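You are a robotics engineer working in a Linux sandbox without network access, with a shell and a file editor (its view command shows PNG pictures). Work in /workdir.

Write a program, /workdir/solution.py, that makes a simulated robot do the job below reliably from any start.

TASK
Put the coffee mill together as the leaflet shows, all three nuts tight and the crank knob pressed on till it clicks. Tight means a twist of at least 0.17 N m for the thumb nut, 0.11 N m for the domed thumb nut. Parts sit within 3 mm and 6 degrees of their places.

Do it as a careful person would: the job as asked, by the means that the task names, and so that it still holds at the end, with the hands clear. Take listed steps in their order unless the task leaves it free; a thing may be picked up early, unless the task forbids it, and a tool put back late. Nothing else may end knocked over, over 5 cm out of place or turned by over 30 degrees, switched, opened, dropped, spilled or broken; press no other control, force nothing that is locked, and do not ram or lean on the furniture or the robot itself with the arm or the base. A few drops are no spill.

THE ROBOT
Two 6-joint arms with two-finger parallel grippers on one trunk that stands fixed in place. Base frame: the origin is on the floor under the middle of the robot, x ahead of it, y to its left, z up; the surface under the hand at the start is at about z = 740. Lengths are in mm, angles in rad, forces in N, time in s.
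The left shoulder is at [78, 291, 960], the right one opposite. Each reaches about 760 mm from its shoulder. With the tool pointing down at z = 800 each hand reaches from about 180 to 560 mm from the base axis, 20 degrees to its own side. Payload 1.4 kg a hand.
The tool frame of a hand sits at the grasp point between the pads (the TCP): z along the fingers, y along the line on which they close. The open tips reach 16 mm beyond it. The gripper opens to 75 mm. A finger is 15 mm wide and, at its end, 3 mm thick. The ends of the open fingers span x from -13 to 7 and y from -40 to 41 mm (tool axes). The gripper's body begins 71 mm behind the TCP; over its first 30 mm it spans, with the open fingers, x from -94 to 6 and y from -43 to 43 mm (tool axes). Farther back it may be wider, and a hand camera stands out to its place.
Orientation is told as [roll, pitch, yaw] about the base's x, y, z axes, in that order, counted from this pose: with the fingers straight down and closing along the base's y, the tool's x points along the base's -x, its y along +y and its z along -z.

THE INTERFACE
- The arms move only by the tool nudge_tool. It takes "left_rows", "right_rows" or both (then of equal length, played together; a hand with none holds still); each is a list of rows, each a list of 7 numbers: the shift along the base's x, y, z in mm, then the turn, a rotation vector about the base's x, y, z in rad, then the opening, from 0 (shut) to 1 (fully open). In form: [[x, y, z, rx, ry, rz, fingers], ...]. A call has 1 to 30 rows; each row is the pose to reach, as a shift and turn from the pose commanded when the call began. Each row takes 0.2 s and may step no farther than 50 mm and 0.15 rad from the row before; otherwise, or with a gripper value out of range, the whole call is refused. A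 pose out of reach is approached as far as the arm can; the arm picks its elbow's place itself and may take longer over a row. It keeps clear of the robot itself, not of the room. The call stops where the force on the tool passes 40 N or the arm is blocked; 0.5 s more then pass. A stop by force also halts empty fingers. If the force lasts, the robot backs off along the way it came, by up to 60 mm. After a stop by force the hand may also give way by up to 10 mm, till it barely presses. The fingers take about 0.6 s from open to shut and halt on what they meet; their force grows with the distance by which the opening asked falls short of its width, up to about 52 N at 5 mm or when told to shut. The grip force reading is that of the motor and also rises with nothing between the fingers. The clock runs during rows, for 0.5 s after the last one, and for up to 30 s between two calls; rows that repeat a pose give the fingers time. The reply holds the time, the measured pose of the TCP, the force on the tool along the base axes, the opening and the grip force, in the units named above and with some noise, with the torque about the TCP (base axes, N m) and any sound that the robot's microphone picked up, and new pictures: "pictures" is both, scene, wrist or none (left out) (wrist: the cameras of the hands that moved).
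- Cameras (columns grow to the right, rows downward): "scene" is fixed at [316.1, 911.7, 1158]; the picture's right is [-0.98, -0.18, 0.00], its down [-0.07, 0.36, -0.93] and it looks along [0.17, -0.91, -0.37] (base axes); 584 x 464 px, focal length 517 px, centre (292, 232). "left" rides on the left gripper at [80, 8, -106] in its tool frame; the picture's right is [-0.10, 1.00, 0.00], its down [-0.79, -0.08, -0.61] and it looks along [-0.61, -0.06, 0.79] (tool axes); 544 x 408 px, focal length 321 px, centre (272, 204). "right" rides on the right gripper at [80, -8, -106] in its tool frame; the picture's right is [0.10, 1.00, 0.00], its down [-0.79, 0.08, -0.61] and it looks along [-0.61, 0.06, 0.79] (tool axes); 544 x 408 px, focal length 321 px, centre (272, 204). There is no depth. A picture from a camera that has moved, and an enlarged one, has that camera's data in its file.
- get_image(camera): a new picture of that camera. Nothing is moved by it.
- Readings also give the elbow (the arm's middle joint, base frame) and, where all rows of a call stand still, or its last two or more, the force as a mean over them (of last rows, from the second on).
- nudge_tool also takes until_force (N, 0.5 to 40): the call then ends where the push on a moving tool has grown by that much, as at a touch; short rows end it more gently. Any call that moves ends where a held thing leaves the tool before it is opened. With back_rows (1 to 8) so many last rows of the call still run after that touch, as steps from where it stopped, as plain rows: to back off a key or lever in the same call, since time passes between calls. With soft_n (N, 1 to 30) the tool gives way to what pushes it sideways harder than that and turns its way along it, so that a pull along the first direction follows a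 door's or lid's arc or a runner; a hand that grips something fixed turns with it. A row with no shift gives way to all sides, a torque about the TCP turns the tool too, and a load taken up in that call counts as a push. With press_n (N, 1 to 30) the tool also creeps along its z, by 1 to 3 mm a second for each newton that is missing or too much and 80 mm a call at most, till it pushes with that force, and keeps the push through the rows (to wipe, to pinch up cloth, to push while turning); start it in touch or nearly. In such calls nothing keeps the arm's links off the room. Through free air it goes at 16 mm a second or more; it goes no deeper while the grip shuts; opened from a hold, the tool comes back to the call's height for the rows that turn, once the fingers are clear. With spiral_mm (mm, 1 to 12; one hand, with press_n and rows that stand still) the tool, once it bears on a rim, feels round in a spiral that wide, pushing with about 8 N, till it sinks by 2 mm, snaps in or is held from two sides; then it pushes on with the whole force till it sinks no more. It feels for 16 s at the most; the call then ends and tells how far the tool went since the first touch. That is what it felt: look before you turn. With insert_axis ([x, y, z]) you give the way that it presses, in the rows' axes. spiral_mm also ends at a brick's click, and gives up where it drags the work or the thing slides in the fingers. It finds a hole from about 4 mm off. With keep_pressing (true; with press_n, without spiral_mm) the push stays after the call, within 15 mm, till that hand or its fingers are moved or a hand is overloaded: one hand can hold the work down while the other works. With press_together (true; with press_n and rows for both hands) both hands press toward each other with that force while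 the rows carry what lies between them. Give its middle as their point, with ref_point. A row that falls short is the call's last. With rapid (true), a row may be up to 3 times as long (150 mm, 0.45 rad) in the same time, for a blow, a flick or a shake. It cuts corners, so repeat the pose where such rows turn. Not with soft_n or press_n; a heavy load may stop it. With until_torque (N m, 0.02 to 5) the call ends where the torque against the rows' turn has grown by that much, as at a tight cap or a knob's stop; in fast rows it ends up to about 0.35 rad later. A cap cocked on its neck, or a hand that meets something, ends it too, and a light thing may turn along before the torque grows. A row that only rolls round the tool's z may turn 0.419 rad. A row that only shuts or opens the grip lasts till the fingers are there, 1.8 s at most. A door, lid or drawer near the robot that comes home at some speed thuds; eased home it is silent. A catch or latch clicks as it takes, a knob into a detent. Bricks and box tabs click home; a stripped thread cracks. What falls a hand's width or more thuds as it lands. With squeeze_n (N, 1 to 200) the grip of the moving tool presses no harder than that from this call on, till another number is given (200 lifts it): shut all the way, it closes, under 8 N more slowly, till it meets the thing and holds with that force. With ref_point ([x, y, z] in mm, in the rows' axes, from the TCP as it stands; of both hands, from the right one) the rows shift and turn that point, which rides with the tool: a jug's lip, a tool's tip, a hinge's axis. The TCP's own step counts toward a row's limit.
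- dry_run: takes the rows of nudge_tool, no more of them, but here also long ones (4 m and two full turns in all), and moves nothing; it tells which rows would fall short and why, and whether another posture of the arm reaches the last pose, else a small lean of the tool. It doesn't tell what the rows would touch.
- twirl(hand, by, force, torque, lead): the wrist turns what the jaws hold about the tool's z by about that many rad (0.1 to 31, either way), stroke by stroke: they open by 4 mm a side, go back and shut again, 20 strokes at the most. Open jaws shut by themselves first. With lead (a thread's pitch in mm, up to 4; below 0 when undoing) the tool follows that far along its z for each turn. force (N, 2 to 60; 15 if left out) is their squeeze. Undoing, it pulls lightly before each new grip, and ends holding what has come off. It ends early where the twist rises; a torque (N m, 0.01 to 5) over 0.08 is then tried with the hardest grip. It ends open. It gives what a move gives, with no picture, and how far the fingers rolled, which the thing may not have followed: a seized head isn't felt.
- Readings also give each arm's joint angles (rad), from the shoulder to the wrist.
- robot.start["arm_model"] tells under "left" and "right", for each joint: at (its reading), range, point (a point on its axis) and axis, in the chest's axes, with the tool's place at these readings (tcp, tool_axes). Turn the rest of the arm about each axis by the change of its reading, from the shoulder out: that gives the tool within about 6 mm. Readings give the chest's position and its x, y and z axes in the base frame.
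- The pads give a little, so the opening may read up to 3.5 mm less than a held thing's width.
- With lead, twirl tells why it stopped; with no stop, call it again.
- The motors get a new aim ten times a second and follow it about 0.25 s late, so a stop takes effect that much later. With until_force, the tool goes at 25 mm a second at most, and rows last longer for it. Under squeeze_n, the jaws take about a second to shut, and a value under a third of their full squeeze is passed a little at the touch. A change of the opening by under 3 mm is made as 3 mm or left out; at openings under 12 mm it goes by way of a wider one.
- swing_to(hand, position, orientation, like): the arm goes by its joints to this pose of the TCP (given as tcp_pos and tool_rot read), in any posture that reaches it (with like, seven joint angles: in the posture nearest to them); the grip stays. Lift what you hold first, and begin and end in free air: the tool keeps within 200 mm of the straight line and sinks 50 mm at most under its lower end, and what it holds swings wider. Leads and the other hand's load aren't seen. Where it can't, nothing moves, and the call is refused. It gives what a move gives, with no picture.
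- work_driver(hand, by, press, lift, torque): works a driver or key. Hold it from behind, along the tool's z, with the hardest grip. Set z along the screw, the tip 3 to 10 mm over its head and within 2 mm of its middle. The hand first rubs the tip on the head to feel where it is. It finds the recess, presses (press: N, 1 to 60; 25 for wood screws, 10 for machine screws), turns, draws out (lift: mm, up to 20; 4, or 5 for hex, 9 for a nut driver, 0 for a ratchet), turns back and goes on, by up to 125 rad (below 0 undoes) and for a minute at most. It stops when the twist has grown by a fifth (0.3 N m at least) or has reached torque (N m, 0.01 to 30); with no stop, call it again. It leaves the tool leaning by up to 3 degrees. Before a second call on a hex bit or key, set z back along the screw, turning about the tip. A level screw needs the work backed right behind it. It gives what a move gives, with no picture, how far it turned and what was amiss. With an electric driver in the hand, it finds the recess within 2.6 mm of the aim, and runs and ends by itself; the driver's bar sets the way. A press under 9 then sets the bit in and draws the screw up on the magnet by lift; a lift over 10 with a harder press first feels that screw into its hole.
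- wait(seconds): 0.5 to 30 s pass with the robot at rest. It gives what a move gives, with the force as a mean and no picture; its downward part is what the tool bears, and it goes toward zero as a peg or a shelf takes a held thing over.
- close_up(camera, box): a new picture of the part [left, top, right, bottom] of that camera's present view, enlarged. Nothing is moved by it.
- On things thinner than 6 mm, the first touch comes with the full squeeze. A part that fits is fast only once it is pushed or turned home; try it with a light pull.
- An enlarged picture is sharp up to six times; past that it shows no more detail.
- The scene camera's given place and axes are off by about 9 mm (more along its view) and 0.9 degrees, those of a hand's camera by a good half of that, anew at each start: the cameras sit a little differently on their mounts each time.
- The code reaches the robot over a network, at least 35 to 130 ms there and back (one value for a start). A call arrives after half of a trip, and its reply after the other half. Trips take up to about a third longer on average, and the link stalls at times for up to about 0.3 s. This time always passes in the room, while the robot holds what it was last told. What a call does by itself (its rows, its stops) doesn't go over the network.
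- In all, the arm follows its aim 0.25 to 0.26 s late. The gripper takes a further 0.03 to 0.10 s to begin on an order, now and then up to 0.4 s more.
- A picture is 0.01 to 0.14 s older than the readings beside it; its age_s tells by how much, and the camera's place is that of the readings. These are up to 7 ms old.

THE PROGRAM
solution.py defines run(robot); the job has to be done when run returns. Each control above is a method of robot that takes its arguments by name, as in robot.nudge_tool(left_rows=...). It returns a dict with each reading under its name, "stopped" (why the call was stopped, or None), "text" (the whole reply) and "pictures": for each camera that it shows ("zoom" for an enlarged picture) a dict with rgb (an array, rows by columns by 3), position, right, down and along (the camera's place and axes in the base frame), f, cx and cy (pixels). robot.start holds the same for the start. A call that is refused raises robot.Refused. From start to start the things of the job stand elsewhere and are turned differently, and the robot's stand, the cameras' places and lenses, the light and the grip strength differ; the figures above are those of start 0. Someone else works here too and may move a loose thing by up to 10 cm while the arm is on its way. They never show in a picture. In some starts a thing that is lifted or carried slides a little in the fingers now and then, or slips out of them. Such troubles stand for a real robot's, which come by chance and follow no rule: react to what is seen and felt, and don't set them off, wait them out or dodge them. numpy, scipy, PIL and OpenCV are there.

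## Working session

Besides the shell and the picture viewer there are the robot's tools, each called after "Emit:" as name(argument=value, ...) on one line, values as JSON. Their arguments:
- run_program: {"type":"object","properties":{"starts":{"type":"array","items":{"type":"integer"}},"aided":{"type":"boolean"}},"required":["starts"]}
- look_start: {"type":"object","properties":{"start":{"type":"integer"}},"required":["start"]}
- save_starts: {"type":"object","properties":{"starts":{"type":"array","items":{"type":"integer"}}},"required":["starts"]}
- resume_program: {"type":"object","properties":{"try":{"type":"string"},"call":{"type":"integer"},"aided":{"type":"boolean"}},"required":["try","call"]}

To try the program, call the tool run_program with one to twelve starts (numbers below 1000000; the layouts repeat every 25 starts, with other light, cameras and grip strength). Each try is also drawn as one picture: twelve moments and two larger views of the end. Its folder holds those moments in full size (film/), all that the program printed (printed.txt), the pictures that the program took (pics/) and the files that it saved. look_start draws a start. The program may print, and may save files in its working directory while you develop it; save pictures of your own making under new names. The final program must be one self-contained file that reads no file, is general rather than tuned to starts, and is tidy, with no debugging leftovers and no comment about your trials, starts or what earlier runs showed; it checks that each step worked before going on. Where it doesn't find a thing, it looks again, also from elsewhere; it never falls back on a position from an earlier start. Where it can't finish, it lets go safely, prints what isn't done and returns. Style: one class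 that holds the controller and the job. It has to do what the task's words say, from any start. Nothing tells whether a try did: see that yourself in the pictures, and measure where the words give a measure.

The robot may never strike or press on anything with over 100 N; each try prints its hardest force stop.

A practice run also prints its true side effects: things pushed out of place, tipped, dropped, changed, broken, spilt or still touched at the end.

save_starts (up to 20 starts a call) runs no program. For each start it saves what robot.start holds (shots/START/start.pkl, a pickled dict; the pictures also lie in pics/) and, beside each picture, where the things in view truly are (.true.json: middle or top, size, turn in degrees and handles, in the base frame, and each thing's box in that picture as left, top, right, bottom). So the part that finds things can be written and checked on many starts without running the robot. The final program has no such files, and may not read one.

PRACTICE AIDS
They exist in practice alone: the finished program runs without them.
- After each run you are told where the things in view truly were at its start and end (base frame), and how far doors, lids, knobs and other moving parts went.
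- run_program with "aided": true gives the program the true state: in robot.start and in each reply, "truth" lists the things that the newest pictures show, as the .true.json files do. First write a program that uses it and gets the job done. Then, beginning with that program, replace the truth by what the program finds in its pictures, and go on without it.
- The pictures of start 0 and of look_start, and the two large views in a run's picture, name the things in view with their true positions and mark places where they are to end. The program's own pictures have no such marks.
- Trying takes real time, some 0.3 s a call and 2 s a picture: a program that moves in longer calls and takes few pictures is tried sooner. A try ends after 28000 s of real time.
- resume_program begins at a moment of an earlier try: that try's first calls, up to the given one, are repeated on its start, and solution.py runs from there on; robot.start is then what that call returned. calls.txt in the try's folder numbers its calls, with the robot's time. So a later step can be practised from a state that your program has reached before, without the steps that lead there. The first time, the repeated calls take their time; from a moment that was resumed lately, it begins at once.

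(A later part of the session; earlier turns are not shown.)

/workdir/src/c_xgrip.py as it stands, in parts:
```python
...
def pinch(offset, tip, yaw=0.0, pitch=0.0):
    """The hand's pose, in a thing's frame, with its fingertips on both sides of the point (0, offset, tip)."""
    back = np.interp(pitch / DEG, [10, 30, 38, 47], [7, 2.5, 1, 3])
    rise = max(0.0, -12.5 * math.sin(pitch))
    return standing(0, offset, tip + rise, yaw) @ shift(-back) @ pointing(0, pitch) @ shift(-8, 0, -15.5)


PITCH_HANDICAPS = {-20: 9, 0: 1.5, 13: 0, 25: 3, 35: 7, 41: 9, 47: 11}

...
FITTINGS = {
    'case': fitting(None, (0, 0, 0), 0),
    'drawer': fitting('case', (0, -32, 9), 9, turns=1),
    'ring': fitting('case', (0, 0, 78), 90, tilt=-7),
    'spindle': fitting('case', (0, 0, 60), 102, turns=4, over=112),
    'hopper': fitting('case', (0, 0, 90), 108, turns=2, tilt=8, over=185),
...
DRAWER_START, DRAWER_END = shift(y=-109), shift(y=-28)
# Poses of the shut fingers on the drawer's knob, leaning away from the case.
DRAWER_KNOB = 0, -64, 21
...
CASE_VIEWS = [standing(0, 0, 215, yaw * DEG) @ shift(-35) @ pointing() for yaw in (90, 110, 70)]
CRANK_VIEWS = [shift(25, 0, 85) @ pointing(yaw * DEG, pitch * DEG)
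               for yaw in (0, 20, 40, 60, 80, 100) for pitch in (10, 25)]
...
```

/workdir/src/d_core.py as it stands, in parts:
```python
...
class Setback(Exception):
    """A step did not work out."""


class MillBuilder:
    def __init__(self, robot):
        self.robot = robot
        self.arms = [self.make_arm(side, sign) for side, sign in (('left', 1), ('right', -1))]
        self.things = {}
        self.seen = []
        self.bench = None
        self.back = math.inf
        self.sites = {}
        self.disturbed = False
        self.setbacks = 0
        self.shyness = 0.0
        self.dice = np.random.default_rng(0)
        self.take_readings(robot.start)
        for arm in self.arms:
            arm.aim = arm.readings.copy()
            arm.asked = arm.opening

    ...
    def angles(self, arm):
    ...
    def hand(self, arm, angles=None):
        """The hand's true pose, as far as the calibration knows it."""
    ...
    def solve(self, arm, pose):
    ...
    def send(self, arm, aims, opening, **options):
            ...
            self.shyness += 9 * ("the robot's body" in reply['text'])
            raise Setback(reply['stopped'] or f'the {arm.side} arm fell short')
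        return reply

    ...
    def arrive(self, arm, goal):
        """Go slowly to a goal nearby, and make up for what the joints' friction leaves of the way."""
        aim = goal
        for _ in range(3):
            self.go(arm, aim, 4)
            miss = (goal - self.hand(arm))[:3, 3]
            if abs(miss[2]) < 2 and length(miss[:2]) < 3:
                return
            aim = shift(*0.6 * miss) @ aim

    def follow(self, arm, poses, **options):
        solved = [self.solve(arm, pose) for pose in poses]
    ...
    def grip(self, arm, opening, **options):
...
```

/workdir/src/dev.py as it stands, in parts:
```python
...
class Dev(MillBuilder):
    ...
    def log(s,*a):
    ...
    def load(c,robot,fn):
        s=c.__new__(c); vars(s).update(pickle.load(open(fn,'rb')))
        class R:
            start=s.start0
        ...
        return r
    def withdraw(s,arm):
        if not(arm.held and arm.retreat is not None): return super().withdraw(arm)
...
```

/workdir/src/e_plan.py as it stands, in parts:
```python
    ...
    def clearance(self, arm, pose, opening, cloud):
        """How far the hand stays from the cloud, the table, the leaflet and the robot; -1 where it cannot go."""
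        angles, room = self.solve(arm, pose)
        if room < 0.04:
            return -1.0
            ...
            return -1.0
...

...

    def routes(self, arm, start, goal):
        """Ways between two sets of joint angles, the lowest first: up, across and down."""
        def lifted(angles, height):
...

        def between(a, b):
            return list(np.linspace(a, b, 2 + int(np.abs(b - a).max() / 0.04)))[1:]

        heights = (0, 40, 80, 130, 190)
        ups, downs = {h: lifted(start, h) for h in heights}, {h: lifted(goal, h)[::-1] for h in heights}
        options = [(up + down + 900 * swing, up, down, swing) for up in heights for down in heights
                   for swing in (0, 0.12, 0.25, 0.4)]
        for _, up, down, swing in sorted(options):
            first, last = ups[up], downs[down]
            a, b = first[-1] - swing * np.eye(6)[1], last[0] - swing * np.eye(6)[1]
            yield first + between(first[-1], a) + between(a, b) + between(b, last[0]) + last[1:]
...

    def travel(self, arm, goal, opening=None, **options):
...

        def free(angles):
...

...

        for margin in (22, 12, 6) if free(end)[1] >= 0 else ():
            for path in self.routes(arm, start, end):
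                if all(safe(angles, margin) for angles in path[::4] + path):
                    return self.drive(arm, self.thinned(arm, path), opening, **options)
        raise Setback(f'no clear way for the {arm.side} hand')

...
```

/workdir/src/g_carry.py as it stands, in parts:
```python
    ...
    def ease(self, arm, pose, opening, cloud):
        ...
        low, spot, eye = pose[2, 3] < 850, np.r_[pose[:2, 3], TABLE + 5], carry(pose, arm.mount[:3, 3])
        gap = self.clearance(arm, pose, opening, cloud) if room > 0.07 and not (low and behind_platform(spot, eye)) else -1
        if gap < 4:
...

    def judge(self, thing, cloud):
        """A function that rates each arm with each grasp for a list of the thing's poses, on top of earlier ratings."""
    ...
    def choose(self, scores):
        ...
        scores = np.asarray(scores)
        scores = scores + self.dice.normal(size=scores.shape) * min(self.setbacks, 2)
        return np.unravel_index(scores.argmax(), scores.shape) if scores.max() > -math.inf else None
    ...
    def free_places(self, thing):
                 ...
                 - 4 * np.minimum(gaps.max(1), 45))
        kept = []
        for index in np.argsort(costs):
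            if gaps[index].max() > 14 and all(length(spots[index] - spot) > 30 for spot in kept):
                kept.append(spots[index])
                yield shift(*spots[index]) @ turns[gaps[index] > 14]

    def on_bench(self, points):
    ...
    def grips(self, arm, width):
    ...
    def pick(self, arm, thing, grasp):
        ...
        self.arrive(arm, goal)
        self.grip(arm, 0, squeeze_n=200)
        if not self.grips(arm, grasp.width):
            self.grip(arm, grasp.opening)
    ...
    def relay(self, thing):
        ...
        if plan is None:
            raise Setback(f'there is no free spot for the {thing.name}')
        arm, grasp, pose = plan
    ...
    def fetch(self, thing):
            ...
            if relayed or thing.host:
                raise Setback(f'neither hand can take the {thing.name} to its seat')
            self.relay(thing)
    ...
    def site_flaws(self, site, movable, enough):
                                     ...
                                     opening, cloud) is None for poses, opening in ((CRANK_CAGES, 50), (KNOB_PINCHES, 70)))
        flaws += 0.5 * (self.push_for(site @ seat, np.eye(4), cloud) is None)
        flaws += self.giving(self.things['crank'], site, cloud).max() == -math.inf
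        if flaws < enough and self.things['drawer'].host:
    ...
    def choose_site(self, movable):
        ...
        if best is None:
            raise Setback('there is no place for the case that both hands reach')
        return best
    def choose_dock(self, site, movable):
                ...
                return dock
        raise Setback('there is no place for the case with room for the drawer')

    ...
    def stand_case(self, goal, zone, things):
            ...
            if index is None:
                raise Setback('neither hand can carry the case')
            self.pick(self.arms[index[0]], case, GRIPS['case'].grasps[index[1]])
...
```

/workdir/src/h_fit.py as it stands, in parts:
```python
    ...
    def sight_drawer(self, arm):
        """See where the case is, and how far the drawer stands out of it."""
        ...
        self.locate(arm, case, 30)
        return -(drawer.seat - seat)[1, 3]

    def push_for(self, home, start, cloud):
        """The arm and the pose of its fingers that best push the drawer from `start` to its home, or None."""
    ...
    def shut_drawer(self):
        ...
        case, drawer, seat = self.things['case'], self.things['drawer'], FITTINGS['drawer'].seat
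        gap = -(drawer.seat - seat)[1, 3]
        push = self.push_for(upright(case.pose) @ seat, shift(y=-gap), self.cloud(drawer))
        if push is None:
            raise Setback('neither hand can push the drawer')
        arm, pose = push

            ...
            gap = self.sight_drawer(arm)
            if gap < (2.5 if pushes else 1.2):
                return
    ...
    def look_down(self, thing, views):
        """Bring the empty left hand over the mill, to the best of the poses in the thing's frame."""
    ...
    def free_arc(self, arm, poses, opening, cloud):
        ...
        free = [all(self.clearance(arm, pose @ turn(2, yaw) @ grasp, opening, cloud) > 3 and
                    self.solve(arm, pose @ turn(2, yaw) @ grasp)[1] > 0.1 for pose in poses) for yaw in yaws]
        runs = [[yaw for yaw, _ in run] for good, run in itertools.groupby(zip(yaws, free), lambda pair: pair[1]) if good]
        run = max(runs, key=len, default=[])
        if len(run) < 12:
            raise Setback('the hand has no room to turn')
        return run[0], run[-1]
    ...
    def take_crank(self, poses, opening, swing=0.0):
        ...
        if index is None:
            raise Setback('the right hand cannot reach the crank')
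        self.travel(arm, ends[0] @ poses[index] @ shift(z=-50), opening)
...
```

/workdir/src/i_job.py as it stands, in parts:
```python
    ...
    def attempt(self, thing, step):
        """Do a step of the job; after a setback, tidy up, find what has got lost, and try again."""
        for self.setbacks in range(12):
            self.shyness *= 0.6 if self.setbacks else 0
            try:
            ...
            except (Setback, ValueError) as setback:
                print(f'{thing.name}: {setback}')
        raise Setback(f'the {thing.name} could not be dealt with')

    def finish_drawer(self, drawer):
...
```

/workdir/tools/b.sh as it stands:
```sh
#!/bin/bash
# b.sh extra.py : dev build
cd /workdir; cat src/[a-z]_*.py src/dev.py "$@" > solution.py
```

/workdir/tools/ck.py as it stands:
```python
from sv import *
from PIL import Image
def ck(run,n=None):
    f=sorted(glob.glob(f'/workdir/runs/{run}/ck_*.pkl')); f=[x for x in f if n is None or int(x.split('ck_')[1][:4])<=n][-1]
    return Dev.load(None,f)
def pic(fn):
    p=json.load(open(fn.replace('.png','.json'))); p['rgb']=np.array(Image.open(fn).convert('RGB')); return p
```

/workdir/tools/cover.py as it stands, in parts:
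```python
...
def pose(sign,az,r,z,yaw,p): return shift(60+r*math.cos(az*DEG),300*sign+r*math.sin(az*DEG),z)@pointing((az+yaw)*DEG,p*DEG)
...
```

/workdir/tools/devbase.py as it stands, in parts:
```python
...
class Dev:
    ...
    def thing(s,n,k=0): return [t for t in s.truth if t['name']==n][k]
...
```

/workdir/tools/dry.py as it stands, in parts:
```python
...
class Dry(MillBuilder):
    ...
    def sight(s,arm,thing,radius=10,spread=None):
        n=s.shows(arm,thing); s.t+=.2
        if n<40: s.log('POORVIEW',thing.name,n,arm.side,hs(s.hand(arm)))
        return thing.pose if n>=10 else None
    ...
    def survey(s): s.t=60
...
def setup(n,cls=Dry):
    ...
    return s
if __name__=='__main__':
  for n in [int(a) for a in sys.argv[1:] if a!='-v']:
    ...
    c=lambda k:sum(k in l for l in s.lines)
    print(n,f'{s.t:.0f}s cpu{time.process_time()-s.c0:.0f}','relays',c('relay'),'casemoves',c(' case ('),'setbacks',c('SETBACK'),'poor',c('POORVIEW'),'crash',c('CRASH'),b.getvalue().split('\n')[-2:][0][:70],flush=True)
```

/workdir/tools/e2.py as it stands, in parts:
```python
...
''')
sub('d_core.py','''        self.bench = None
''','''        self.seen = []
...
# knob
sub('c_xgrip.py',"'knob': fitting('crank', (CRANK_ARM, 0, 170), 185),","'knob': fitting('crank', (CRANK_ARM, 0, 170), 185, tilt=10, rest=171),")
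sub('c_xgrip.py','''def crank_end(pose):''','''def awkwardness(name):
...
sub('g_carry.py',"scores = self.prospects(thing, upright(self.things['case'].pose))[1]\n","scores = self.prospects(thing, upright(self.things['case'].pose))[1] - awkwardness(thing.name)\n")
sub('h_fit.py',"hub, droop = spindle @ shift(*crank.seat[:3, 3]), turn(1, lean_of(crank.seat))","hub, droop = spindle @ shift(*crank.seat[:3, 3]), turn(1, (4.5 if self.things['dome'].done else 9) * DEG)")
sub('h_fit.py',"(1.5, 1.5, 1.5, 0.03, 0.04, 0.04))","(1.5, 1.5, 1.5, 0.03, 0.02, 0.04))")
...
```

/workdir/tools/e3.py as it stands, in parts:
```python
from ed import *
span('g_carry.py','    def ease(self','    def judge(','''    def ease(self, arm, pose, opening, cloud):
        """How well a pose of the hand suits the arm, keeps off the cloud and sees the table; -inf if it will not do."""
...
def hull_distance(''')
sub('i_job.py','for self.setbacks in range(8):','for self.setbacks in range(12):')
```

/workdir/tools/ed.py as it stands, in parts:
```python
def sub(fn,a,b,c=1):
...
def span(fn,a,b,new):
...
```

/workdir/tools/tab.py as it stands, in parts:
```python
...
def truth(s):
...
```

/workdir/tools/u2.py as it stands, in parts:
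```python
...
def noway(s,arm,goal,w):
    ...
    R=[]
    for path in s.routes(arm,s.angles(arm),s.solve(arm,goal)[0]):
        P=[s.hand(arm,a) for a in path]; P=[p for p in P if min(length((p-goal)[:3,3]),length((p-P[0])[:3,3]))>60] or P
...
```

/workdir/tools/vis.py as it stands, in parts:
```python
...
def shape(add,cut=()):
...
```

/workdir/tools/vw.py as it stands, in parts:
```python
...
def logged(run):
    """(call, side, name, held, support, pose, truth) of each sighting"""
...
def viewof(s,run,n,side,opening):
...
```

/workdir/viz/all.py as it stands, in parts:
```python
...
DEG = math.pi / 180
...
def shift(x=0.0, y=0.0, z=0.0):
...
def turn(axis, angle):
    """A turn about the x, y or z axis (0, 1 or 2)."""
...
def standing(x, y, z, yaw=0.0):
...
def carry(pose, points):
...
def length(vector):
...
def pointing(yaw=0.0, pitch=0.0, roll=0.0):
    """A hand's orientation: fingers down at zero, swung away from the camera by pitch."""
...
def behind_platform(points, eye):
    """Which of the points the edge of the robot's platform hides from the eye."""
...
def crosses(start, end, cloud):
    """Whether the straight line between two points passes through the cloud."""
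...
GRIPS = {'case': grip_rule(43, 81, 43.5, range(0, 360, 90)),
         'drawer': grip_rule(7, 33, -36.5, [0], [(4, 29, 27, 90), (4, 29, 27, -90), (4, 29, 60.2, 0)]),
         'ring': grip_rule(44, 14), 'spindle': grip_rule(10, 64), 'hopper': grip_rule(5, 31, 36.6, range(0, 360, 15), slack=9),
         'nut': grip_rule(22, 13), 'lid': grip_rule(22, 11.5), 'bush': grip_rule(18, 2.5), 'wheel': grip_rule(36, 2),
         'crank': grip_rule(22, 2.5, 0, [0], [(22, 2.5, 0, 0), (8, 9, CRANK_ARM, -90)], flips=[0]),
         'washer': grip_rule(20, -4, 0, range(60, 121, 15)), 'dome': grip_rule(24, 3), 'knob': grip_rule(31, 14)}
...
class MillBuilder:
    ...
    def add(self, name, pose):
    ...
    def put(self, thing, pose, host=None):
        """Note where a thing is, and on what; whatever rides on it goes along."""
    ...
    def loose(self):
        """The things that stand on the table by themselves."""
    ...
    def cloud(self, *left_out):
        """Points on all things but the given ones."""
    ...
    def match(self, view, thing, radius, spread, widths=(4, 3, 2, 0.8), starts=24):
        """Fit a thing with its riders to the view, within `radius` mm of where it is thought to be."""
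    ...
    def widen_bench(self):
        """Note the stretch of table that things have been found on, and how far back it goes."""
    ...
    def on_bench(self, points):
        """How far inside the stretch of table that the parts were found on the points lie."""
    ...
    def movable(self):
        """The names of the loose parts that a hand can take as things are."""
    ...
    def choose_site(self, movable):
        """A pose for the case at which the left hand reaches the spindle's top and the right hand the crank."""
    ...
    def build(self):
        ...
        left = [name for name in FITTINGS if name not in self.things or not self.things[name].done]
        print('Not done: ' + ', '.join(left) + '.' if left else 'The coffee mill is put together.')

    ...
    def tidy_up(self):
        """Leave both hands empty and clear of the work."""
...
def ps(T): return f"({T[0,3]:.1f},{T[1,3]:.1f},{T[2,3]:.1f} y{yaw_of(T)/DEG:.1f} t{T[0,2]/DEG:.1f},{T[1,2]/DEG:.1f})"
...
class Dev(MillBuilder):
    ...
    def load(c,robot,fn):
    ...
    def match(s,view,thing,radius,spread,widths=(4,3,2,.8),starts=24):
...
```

```bash
cd /workdir && sed -n '/^def refine/,/^def /p;/^def seek/,/^def /p' src/c_vis.py | head -90; cat > tools/u4.py <<'E'
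from vw import *
run='047_start113'; s=ck(run,507); s.log=lambda *a:None; t=s.things['crank']
for n in (507,):
    v=viewof(s,run,n,'l',24)
    for sp in ((4,4,2,.015,.03,.08),(5,5,4,.015,.03,.08),(6,6,6,.015,.03,.08)):
      for w in ((4,3,2,.8),(6,4,2,.8)):
        f=MillBuilder.match(s,v,t,10,sp,w); print(n,sp,w,round(f.support,2),f.count,ps(f.pose))
import collections
Z=[]
for r in sorted(glob.glob('/workdir/runs/04[67]_*')):
    r=r.split('/')[-1]
    for o in logged(r):
        if not o.held and o.truth and o.truth[2]==740 and o.support>.5 and o.name!='case': Z.append((round(o.pose[2,3]-740,1),r[-3:],o.n,o.side,o.name,o.support,o.pose[:2,3].round().tolist()))
print(len(Z),np.percentile([z[0] for z in Z],[1,10,50,90,99]))
for z in sorted(Z)[:5]+sorted(Z)[-8:]: print(*z)
print([ (z[0],z[4],z[5]) for z in Z if z[6][0]<250])
E
cd tools; python u4.py
```

```text
def refine(view, body, pose, spread, others=(), widths=(3, 1.5, 0.8), prior=None, starts=1):
    """Fit a body's pose to the picture, searching the given widths (mm) in turn.

    spread is the doubt, in the prior pose's own axes, of its three shifts and three turns.
    """
    prior = pose if prior is None else prior
    axes = both_axes(prior[:3, :3])
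    stiffness = axes @ np.diag(np.array(spread, float) ** -2) @ axes.T
    for width in widths:
        edge = outline(view, body, pose, others)
        if len(edge.points) < 10:
            return Record(pose=pose, support=0.0, count=0, information=np.zeros((6, 6)))
        pixels, blur = max(2, round(width * edge.scale)), max(0.75, 0.22 * edge.scale)
        twist, information, hits = match_edges(
            pixel_effects(view, edge.points, edge.pixels, edge.normals, pose[:3, 3]),
            *edges_across(view, edge.pixels, edge.normals, pixels), stiffness, stiffness @ twist_between(pose, prior),
            pixels, blur, starts if width > 1 else 1)
        pose = displaced(pose, twist)
    return Record(pose=pose, support=hits.mean(), count=len(hits), information=information)


def edge_field(image, blur):
def seek(view, body, pose, radius, others=()):
    """Slide a body across the line of sight, by up to `radius` mm, to where it best meets edges."""
    edge = outline(view, body, pose, others)
    if len(edge.points) < 10:
        return pose
    if view.field is None:
        view.field = edge_field(view.image, max(1.2, 0.4 * edge.scale))
    reach = int(radius * edge.scale) + 1
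    field = np.pad(view.field, ((reach, reach), (reach, reach), (0, 0)))
    score = np.zeros((2 * reach + 1, 2 * reach + 1), np.float32)
    for (u, v), direction in zip(edge.pixels.astype(int), doubled(edge.normals).astype(np.float32)):
        score += field[v:v + 2 * reach + 1, u:u + 2 * reach + 1] @ direction
    step = np.array(cv2.minMaxLoc(score)[3]) - reach
    depth = carry(inverse(view.camera), edge.points)[:, 2].mean()
    return shift(*view.camera[:3, :2] @ step * depth / view.f) @ pose


def finger_edges(opening, camera_y):
507 (4, 4, 2, 0.015, 0.03, 0.08) (4, 3, 2, 0.8) 0.72 461 (182.9,417.1,739.1 y-80.9 t0.2,0.8)
507 (4, 4, 2, 0.015, 0.03, 0.08) (6, 4, 2, 0.8) 0.72 460 (182.9,417.1,739.1 y-80.9 t0.2,0.8)
507 (5, 5, 4, 0.015, 0.03, 0.08) (4, 3, 2, 0.8) 0.72 460 (182.9,417.1,739.0 y-80.9 t0.2,0.8)
507 (5, 5, 4, 0.015, 0.03, 0.08) (6, 4, 2, 0.8) 0.72 460 (182.9,417.1,739.0 y-80.9 t0.2,0.8)
507 (6, 6, 6, 0.015, 0.03, 0.08) (4, 3, 2, 0.8) 0.72 460 (182.9,417.1,739.0 y-80.9 t0.2,0.8)
507 (6, 6, 6, 0.015, 0.03, 0.08) (6, 4, 2, 0.8) 0.73 460 (183.0,417.1,739.0 y-80.9 t0.2,0.8)
353 [-1.3 -0.2  1.1  2.9  4.4]
-6.7 120 28 l drawer 0.69 [214.0, 81.0]
-4.2 121 510 l crank 0.73 [297.0, 273.0]
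-2.6 110 151 l ring 0.96 [475.0, 239.0]
-1.5 110 594 l crank 0.76 [288.0, 271.0]
-1.2 110 591 l crank 0.71 [287.0, 272.0]
3.8 121 693 l knob 0.87 [420.0, -70.0]
3.8 124 42 l lid 0.96 [385.0, -170.0]
3.9 108 423 r second nut 0.94 [302.0, 5.0]
4.2 108 70 l knob 0.92 [323.0, 207.0]
4.6 120 278 l hopper 0.81 [456.0, 284.0]
4.6 120 736 l crank 0.83 [212.0, 233.0]
4.8 119 767 l knob 0.77 [254.0, -276.0]
5.2 113 677 l crank 0.78 [269.0, 449.0]
[(np.float64(0.7), 'crank', 0.78), (np.float64(0.6), 'drawer', 0.86), (np.float64(1.3), 'wheel', 0.96), (np.float64(1.3), 'crank', 0.95), (np.float64(-0.3), 'drawer', 0.75), (np.float64(-0.7), 'crank', 0.7), (np.float64(1.2), 'crank', 0.78), (np.float64(2.5), 'crank', 0.75), (np.float64(2.5), 'crank', 0.78), (np.float64(2.7), 'crank', 0.73), (np.float64(1.9), 'crank', 0.97), (np.float64(2.0), 'wheel', 0.97), (np.float64(-0.1), 'first nut', 0.95), (np.float64(1.6), 'drawer', 0.75), (np.float64(1.7), 'ring', 0.96), (np.float64(3.1), 'dome', 0.92), (np.float64(2.8), 'ring', 0.95), (np.float64(3.2), 'crank', 0.81), (np.float64(3.2), 'dome', 0.88), (np.float64(-0.5), 'crank', 0.82), (np.float64(2.2), 'crank', 0.87), (np.float64(1.7), 'dome', 0.95), (np.float64(1.5), 'second nut', 0.96), (np.float64(1.2), 'second nut', 0.92), (np.float64(1.2), 'second nut', 0.95), (np.float64(1.3), 'drawer', 0.74), (np.float64(-0.2), 'crank', 0.72), (np.float64(1.9), 'wheel', 0.97), (np.float64(2.5), 'wheel', 0.97), (np.float64(2.1), 'wheel', 0.96), (np.float64(3.2), 'crank', 0.84), (np.float64(1.9), 'dome', 0.96), (np.float64(-6.7), 'drawer', 0.69), (np.float64(3.2), 'drawer', 0.87), (np.float64(1.4), 'drawer', 0.7), (np.float64(0.4), 'bush', 0.98), (np.float64(0.5), 'bush', 0.98), (np.float64(2.7), 'bush', 1.0), (np.float64(4.6), 'crank', 0.83), (np.float64(0.1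), 'dome', 0.97), (np.float64(0.1), 'knob', 0.53), (np.float64(0.1), 'knob', 0.56), (np.float64(1.9), 'knob', 0.7), (np.float64(-0.4), 'drawer', 0.86), (np.float64(0.3), 'drawer', 0.84), (np.float64(2.4), 'drawer', 0.51), (np.float64(0.1), 'first nut', 0.97), (np.float64(2.3), 'second nut', 0.96), (np.float64(-0.3), 'second nut', 0.96), (np.float64(0.3), 'wheel', 0.98), (np.float64(3.2), 'knob', 0.87), (np.float64(-0.1), 'bush', 0.83), (np.float64(1.9), 'crank', 0.79), (np.float64(2.4), 'crank', 0.82), (np.float64(2.1), 'crank', 0.87)]
```

```bash
cd /workdir && python - <<'E'
import json,glob,collections,pickle,re
S=collections.defaultdict(lambda:collections.defaultdict(set))
for f in glob.glob('shots/*/pics/*.true.json'):
    n=int(f.split('/')[1]); d=json.load(open(f))
    for t in (d if isinstance(d,list) else d.get('things',[])):
        if 'size' in t: S[t['name']][tuple(round(x) for x in t['size'])].add(n%25)
for k in S:
    if len(S[k])<30 and 'peg' not in k: print(k,{a:len(b) for a,b in S[k].items()})
E
python tools/mont.py viz/m.png 2 1.0 runs/047_start113/v0507_crank.jpg $(ls runs/047_start121/v0510_crank.jpg runs/047_start120/v0736_crank.jpg runs/047_start123/v0476_crank.jpg)
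```

```text
coffee mill case {(146, 146, 108): 25}
mill drawer {(70, 124, 46): 25}
grinding ring {(44, 44, 24): 25}
spindle {(27, 27, 130): 25}
hopper {(126, 126, 40): 25}
hopper lid {(80, 80, 22): 25}
bush {(18, 18, 10): 23}
setting wheel {(36, 36, 8): 25}
crank {(105, 22, 21): 25}
washer {(20, 20, 3): 24}
thumb nut {(22, 22, 24): 25}
domed thumb nut {(24, 24, 23): 25}
crank knob {(30, 30, 34): 25}
bamboo rail {(194, 24, 22): 4}
spindle block {(50, 100, 33): 1}
```

View /workdir/viz/m.png

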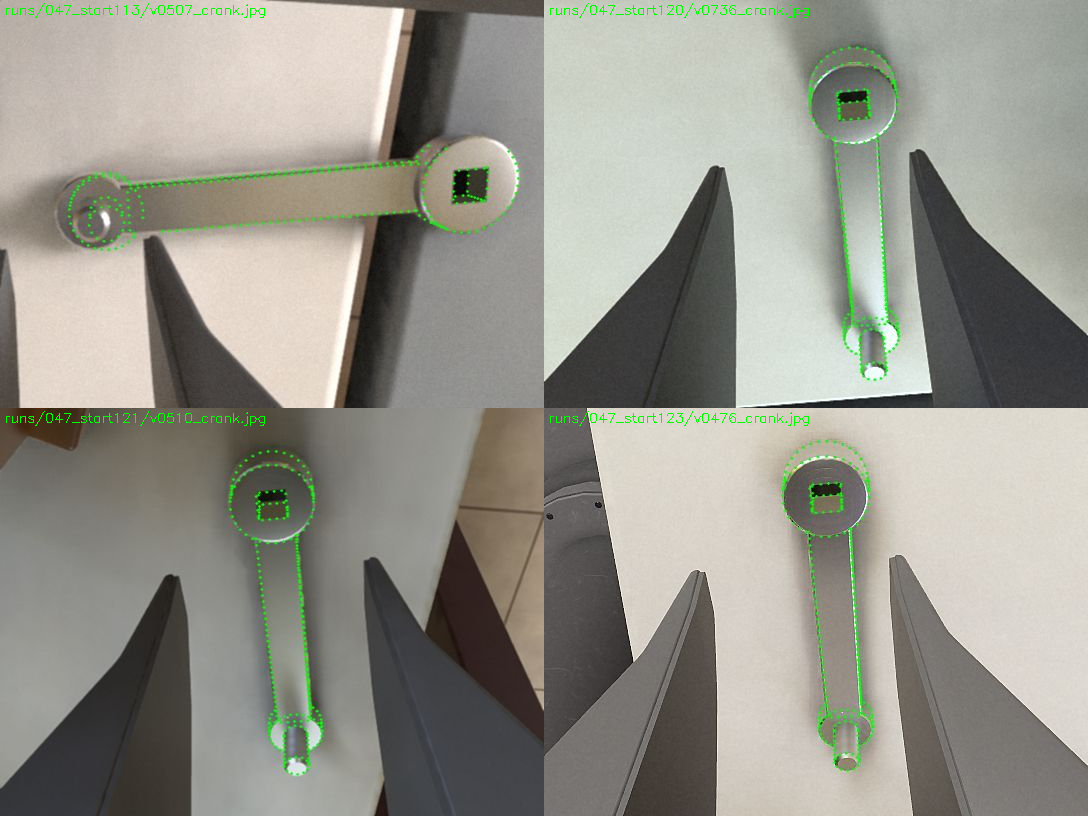

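```bash
cd /workdir/tools && cat > e1.py <<'E'
from ed import *
sub('d_core.py','''    """A step did not work out."""
''','''    """A step did not work out."""


class DeadEnd(Setback):
    """No way was found to do a step within the present safety margins."""
''')
sub('d_core.py','''        self.shyness = 0.0
''','''        self.shyness = 0.0
        self.caution = 1.0
''')
sub('d_core.py','''            raise Setback(reply['stopped'] or f'the {arm.side} arm fell short')
''','''            if reply['stopped'] or len(aims) > 1:
                raise Setback(reply['stopped'] or f'the {arm.side} arm fell short')
''')
sub('d_core.py','''        """Go slowly to a goal nearby, and make up for what the joints' friction leaves of the way."""
        aim = goal
        for _ in range(3):
            self.go(arm, aim, 4)
            miss = (goal - self.hand(arm))[:3, 3]
            if abs(miss[2]) < 2 and length(miss[:2]) < 3:
                return
            aim = shift(*0.6 * miss) @ aim
''','''        """Go slowly to a goal nearby, and make up for what the joints' friction leaves of the way."""
        aim = goal
        for trial in range(6):
            self.go(arm, aim, 4)
            miss = (goal - self.hand(arm))[:3, 3]
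            if max(abs(miss[2]) / 2, length(miss[:2]) / 3) < (1 if trial < 2 else 1.7):
                return
            aim = shift(*0.6 * miss) @ aim
        raise Setback(f'the {arm.side} hand does not get to its goal')
''')
sub('e_plan.py','if room < 0.04:','if room < 0.01 + 0.03 * self.caution:')
span('e_plan.py','    def routes(self','        def between(','''    def routes(self, arm, start, goal, aside, gap):
        """Ways between two sets of joint angles, the lowest first: up, across and down.

        Each step up may stray by `aside` mm, to where the gap to the things about is widest.
        """
        def climb(angles):
            path = [angles]
            for _ in range(13):
                pose = self.hand(arm, path[-1])
                steps = [self.solve(arm, shift(x, y, 15) @ pose)
                         for x, y in itertools.product((0, -aside, aside) if aside else [0], repeat=2)]
                steps = [step for step, room in steps if room > 0.03]
                if not steps:
                    break
                path.append(max(steps, key=gap))
            return path

''')
sub('e_plan.py','''        heights = (0, 40, 80, 130, 190)
        ups, downs = {h: lifted(start, h) for h in heights}, {h: lifted(goal, h)[::-1] for h in heights}
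        options = [(up + down + 900 * swing, up, down, swing) for up in heights for down in heights
                   for swing in (0, 0.12, 0.25, 0.4)]
        for _, up, down, swing in sorted(options):
            first, last = ups[up], downs[down]
''','''        ups, downs = climb(start), climb(goal)
        options = [(up + down + 60 * swing, up, down, swing) for swing in (0, 0.12, 0.25, 0.4)
                   for up, down in itertools.product((0, 3, 6, 9, 13), repeat=2)]
        for _, up, down, swing in sorted(options):
            first, last = ups[:up + 1], downs[up * 0 + down::-1]
'''.replace('up * 0 + ',''))
sub('e_plan.py','''        for margin in (22, 12, 6) if free(end)[1] >= 0 else ():
            for path in self.routes(arm, start, end):
''','''        for margin, aside in itertools.product((22, 12, 2 + 4 * self.caution), (0, 10)) if free(end)[1] >= 0 else ():
            for path in self.routes(arm, start, end, aside, lambda angles: free(angles)[1]):
''')
sub('e_plan.py',"raise Setback(f'no clear way","raise DeadEnd(f'no clear way")
span('g_carry.py',"        gap = self.clearance(arm, pose, opening, cloud) if room > 0.07","    def judge(",'''        blind = low and behind_platform(spot, eye)
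        if room < 0.03 + 0.04 * self.caution or blind and self.caution > 0.3:
            return -math.inf
        gap = self.clearance(arm, pose, opening, cloud)
        if gap < 1 + 3 * self.caution:
            return -math.inf
        return min(gap, 12) + 20 * min(room, 0.3) - abs(angles[5]) - 6 * (blind or low and crosses(spot, eye, cloud))

''')
sub('g_carry.py','* min(self.setbacks, 2)','* (min(self.setbacks, 2) + 5 * (1 - self.caution))')
sub('g_carry.py','''        kept = []
        for index in np.argsort(costs):
            if gaps[index].max() > 14 and all(length(spots[index] - spot) > 30 for spot in kept):
                kept.append(spots[index])
                yield shift(*spots[index]) @ turns[gaps[index] > 14]
''','''        kept, roomy = [], gaps > 7 + 7 * self.caution
        for index in np.argsort(costs):
            if roomy[index].any() and all(length(spots[index] - spot) > 30 for spot in kept):
                kept.append(spots[index])
                yield shift(*spots[index]) @ turns[roomy[index]]
''')
sub('g_carry.py',"raise Setback(f'there is no free spot for the {thing.name}')","raise DeadEnd(f'neither hand can take the {thing.name} to a free spot')")
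sub('g_carry.py',"raise Setback(f'neither hand can take the {thing.name} to its seat')","raise DeadEnd(f'neither hand can take the {thing.name} to its seat')")
sub('g_carry.py',"raise Setback('there is no place for the case that","raise DeadEnd('there is no place for the case that")
sub('g_carry.py',"raise Setback('there is no place for the case with","raise DeadEnd('there is no place for the case with")
sub('g_carry.py',"raise Setback('neither hand can carry","raise DeadEnd('neither hand can carry")
sub('g_carry.py','''        self.grip(arm, 0, squeeze_n=200)
        if not self.grips(arm, grasp.width):''','''        self.grip(arm, 0, squeeze_n=8)
        self.grip(arm, 0, squeeze_n=200)
        if not self.grips(arm, grasp.width):''')
sub('g_carry.py','''        flaws += 0.5 * (self.push_for(site @ seat, np.eye(4), cloud) is None)
''','''        flaws += (0.5 if self.drawer_gap() < DRAWER_SHUT else 9) * (self.push_for(site @ seat, np.eye(4), cloud) is None)
''')
sub('h_fit.py','''        return -(drawer.seat - seat)[1, 3]

''','''        return self.drawer_gap()

    def drawer_gap(self):
        drawer = self.things['drawer']
        return (FITTINGS['drawer'].seat - drawer.seat)[1, 3] if drawer.host else 0.0

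''')
sub('h_fit.py','''        gap = -(drawer.seat - seat)[1, 3]
''','''        gap = self.drawer_gap()
''')
sub('h_fit.py','''            raise Setback('neither hand can push the drawer')
''','''            self.look_down(case, DRAWER_VIEWS)
            if self.sight_drawer(self.arms[0]) < DRAWER_SHUT:
                return
            raise DeadEnd('neither hand can push the drawer')
''')
sub('h_fit.py','if gap < (2.5 if pushes else 1.2):','if gap < (DRAWER_SHUT if pushes else DRAWER_SHUT / 2):')
sub('h_fit.py','''> 3 and
                    self.solve(arm, pose @ turn(2, yaw) @ grasp)[1] > 0.1 for pose in poses) for yaw in yaws]''','''> 1 + 2 * self.caution and
                    self.solve(arm, pose @ turn(2, yaw) @ grasp)[1] > 0.04 + 0.06 * self.caution for pose in poses)
                for yaw in yaws]''')
sub('h_fit.py','''        if len(run) < 12:
            raise Setback(''','''        if len(run) < 7 + 5 * self.caution:
            raise DeadEnd(''')
sub('h_fit.py',"raise Setback('the right hand cannot reach the crank')","raise DeadEnd('the right hand cannot reach the crank')")
sub('i_job.py','''        for self.setbacks in range(12):
''','''        self.caution = 1.0
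        for self.setbacks in range(14):
''')
sub('i_job.py','''                print(f'{thing.name}: {setback}')
''','''                print(f'{thing.name}: {setback}')
                self.caution *= 0.5 if isinstance(setback, DeadEnd) else 1
''')
sub('i_job.py','''            self.shyness = 0.0
''','''            self.shyness, self.caution = 0.0, 0.5 ** self.setbacks
''')
sub('c_xgrip.py','[10, 30, 38, 47], [7, 2.5, 1, 3]','[10, 30, 38, 53], [7, 2.5, 1, -2]')
sub('c_xgrip.py','{-20: 9, 0: 1.5, 13: 0, 25: 3, 35: 7, 41: 9, 47: 11}','{-30: 12, -20: 9, 0: 1.5, 13: 0, 25: 3, 35: 7, 41: 9, 47: 11, 53: 13}')
sub('c_xgrip.py','''CRANK_VIEWS =''','''DRAWER_VIEWS = [standing(0, 0, height, yaw * DEG) @ shift(-85) @ pointing()
                for height in (140, 190) for yaw in (90, 60, 120, 30, 150)]
CRANK_VIEWS =''')
sub('c_xgrip.py','''# Poses of the shut fingers''','''# The widest gap at which it counts as shut.
DRAWER_SHUT = 2.5
# Poses of the shut fingers''')
sub('dev.py','''s=c.__new__(c); vars(s).update(pickle.load(open(fn,'rb')))''','''s=c.__new__(c); s.caution=1.0; vars(s).update(pickle.load(open(fn,'rb')))''')
sub('dev.py','''    def withdraw(s,arm):''','''    def arrive(s,arm,goal):
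        go=s.go
        def logged(a,g,p,**k):
            r=go(a,g,p,**k); s.log('arrive',(goal-s.hand(arm))[:3,3],'joints',(s.solve(arm,goal)[0]-s.angles(arm))*1e3,'aim-read',(arm.aim-arm.readings)*1e3); return r
        s.go=logged
        try: super().arrive(arm,goal)
        finally: del s.go
    def withdraw(s,arm):''')
E
python e1.py && cat ed.py && sed -i 's/s.routes(arm,s.angles(arm),s.solve(arm,goal)\[0\])/s.routes(arm,s.angles(arm),s.solve(arm,goal)[0],0,lambda a:0)/' u2.py dry.py && python u2.py; python u1.py
```

```text
def sub(fn,a,b,c=1):
    fn='/workdir/src/'+fn; s=open(fn).read(); assert a in s,(fn,a); open(fn,'w').write(s.replace(a,b,c))
def span(fn,a,b,new):
    fn='/workdir/src/'+fn; s=open(fn).read(); i=s.index(a); j=s.index(b,i) if b else len(s); open(fn,'w').write(s[:i]+new+s[j:])
drive right (240,-430,985 y-29 p6) 29
drive left (250,60,816 y-60 p13) 33
drive left (487,2,805 y-15 p25) 13
second nut (702.9,-88.5,740.0 y0.0 t0.0,0.0) dist [751, 677] back 724
    r 13 (697,-88,769 y-0 p53) [ 21. 382. 370.  13.   8.  63.]
    r 13 (698,-87,769 y-15 p53) [  1. 378. 374.  12.   8.  57.]
    r 11 (698,-90,769 y15 p47) [  7. 395. 378.   0.  22.  49.]
    r 11 (698,-91,769 y30 p47) [  4. 400. 395.   0.  22.  45.]
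second nut (678.8,19.8,740.0 y0.0 t0.0,0.0) dist [679, 696] back 722
    l 13 (673,20,769 y-0 p53) [  9. 350. 333.  24.   8.  84.]
    l 13 (673,21,769 y-15 p53) [ 22. 349. 339.  24.   8.  77.]
    l 13 (674,23,769 y-30 p53) [ 23. 356. 355.  24.   8.  71.]
    l 13 (675,24,769 y-45 p53) [ 14. 373. 380.  24.   8.  62.]
second nut (678.6,-103.5,740.0 y0.0 t0.0,0.0) dist [739, 649] back 700
    r 9 (674,-104,770 y-0 p41) [  5. 389. 348.   0.  36.  44.]
    r 9 (674,-105,770 y15 p41) [ 11. 385. 357.   0.  36.  38.]
    r 9 (675,-106,770 y30 p41) [  9. 389. 375.   0.  36.  35.]
    r 11 (673,-104,769 y-0 p47) [ 27. 371. 346.   0.  22.  56.]
first nut (366.0,-9.8,740.0 y0.0 t0.0,0.0) dist [435, 422] back 700
    l 0 (364,-10,770 y-0 p13) [ 75. 174.  74.  24.  68. 275.]
    l 0 (364,-9,770 y-15 p13) [ 79. 164.  80.  24.  68. 270.]
    l 0 (364,-9,770 y-30 p13) [ 82. 156.  94.  24.  68. 268.]
    l 0 (365,-11,770 y45 p13) [ 47. 152. 100.  24.  68. 271.]
crank (187.7,413.4,740.0 y-81.4 t0.0,0.0) dist [171, 725] back 545
    l 15 (206,331,765 y9 p20) [ 67.  27.  30.  24.  44. 224.]
    l 18 (208,331,765 y9 p30) [ 54.  26.  45.  24.  25. 204.]
    l 1.5 (188,412,758 y-81 p0) [ 15.  -9.  55.  24.  59. 305.]
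    l 6 (188,411,759 y99 p13) [ 23.  -9.  13.  24.  58. 313.]
```

```bash
cd /workdir
cat > tools/rdry.py <<'E'
"""randomised dry run: rdry.py [-v] seeds"""
from dry import *
class RDry(Dry):
    def pick(s,arm,t,g):
        if s.moves and t.host is None and t.name not in s.touched and s.rng.random()<.15:
            tree=cKDTree(s.cloud(t)[:,:2])
            for _ in range(40):
                a=s.rng.uniform(0,7); d=s.rng.uniform(30,100); p=shift(d*math.cos(a),d*math.sin(a))@t.pose@turn(2,s.rng.normal()*.2); o=carry(p,t.shape.outline)
                if tree.query(carry(p,t.shape.skin)[:,:2])[0].min()>15 and s.on_bench(o).min()>-12 and o[:,0].min()>185:
                    s.moves-=1; s.put(t,p); s.log('MOVED',t.name,ps(p)); s.nset=getattr(s,'nset',0)-1; raise Setback('moved')
        s.touched.add(t.name); super().pick(arm,t,g)
    def set_down(s,arm,pose,host=None):
        t=arm.held; super().set_down(arm,pose,host)
        if host is None: s.put(t,t.pose@standing(*s.rng.normal(size=2)*2.5,0,s.rng.normal()*.02))
    def attempt(s,thing,step):
        s.log('=====',thing.name); s.cur=thing
        def logged(t):
            try: return step(t)
            except Setback as e: s.log('SETBACK' if str(e)!='moved' else 'mv',thing.name,e,'<',' '.join(f.name for f in traceback.extract_tb(e.__traceback__)[1:] if f.name!='wrapper')); raise
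            except Exception: s.log('CRASH',traceback.format_exc()[-900:]); raise
        return MillBuilder.attempt(s,thing,logged)
def rsetup(seed):
    n=100+seed%24; s=setup(n,RDry); s.rng=rng=np.random.default_rng(seed); s.moves=2; s.touched=set()
    cal=pickle.load(open(f'/workdir/viz/cal{100+rng.integers(24)}.pkl','rb'))['cal']
    for a,c in zip(s.arms,cal): a.calibration=c
    M=shift(400,50)@standing(*rng.normal(size=2)*5,0,rng.normal()*.01)@shift(-400,-50)
    for t in s.loose(): s.put(t,M@t.pose@standing(*rng.normal(size=2)*2,0,rng.normal()*.02))
    s.seen=[]; s.widen_bench(); return s
if __name__=='__main__':
  for seed in [int(a) for a in sys.argv[1:] if a!='-v']:
    s=rsetup(seed); s.log('case',ps(s.things['case'].pose)); b=io.StringIO()
    with contextlib.redirect_stdout(b): s.build()
    open(f'/workdir/viz/rdry{seed}.txt','w').write('\n'.join(s.lines))
    c=lambda k:sum(k in l for l in s.lines)
    print(seed,100+seed%24,f'{s.t:.0f}s cpu{time.process_time()-s.c0:.0f}','rel',c('relay'),'mv',c('MOVED'),'set',c('SETBACK'),'poor',c('POORVIEW'),'crash',c('CRASH'),'OK' if 'is put together' in b.getvalue() else b.getvalue().split('\n')[-2][:40],flush=True)
E
cat > exp/r1.py <<'E'
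def run(robot):
    s=Dev(robot)
    try:
        s.survey()
        odd=[t for t in s.loose() if t.kind in GRIPS and t.kind not in('case','drawer') and (min(length(carry(t.pose,t.shape.middle)[:2]-a.foot[:2,3]) for a in s.arms)>590 or carry(t.pose,t.shape.middle)[0]<228)]
        s.sites={'site':s.choose_site(s.movable())}
        for t in odd:
            try: s.attempt(t,s.relay)
            except Setback as e: s.log('FAILED',e)
        s.tidy_up()
    except Exception: s.log('CRASH',traceback.format_exc())
E
tools/b.sh exp/r1.py; cd tools; (OMP_NUM_THREADS=1 nohup python rdry.py $(seq 0 2 47) > /tmp/r0.txt 2>&1 &) ; sleep 4; (OMP_NUM_THREADS=1 nohup python rdry.py $(seq 1 2 47) > /tmp/r1.txt 2>&1 &); sleep 1
```

```text
(no output)
```

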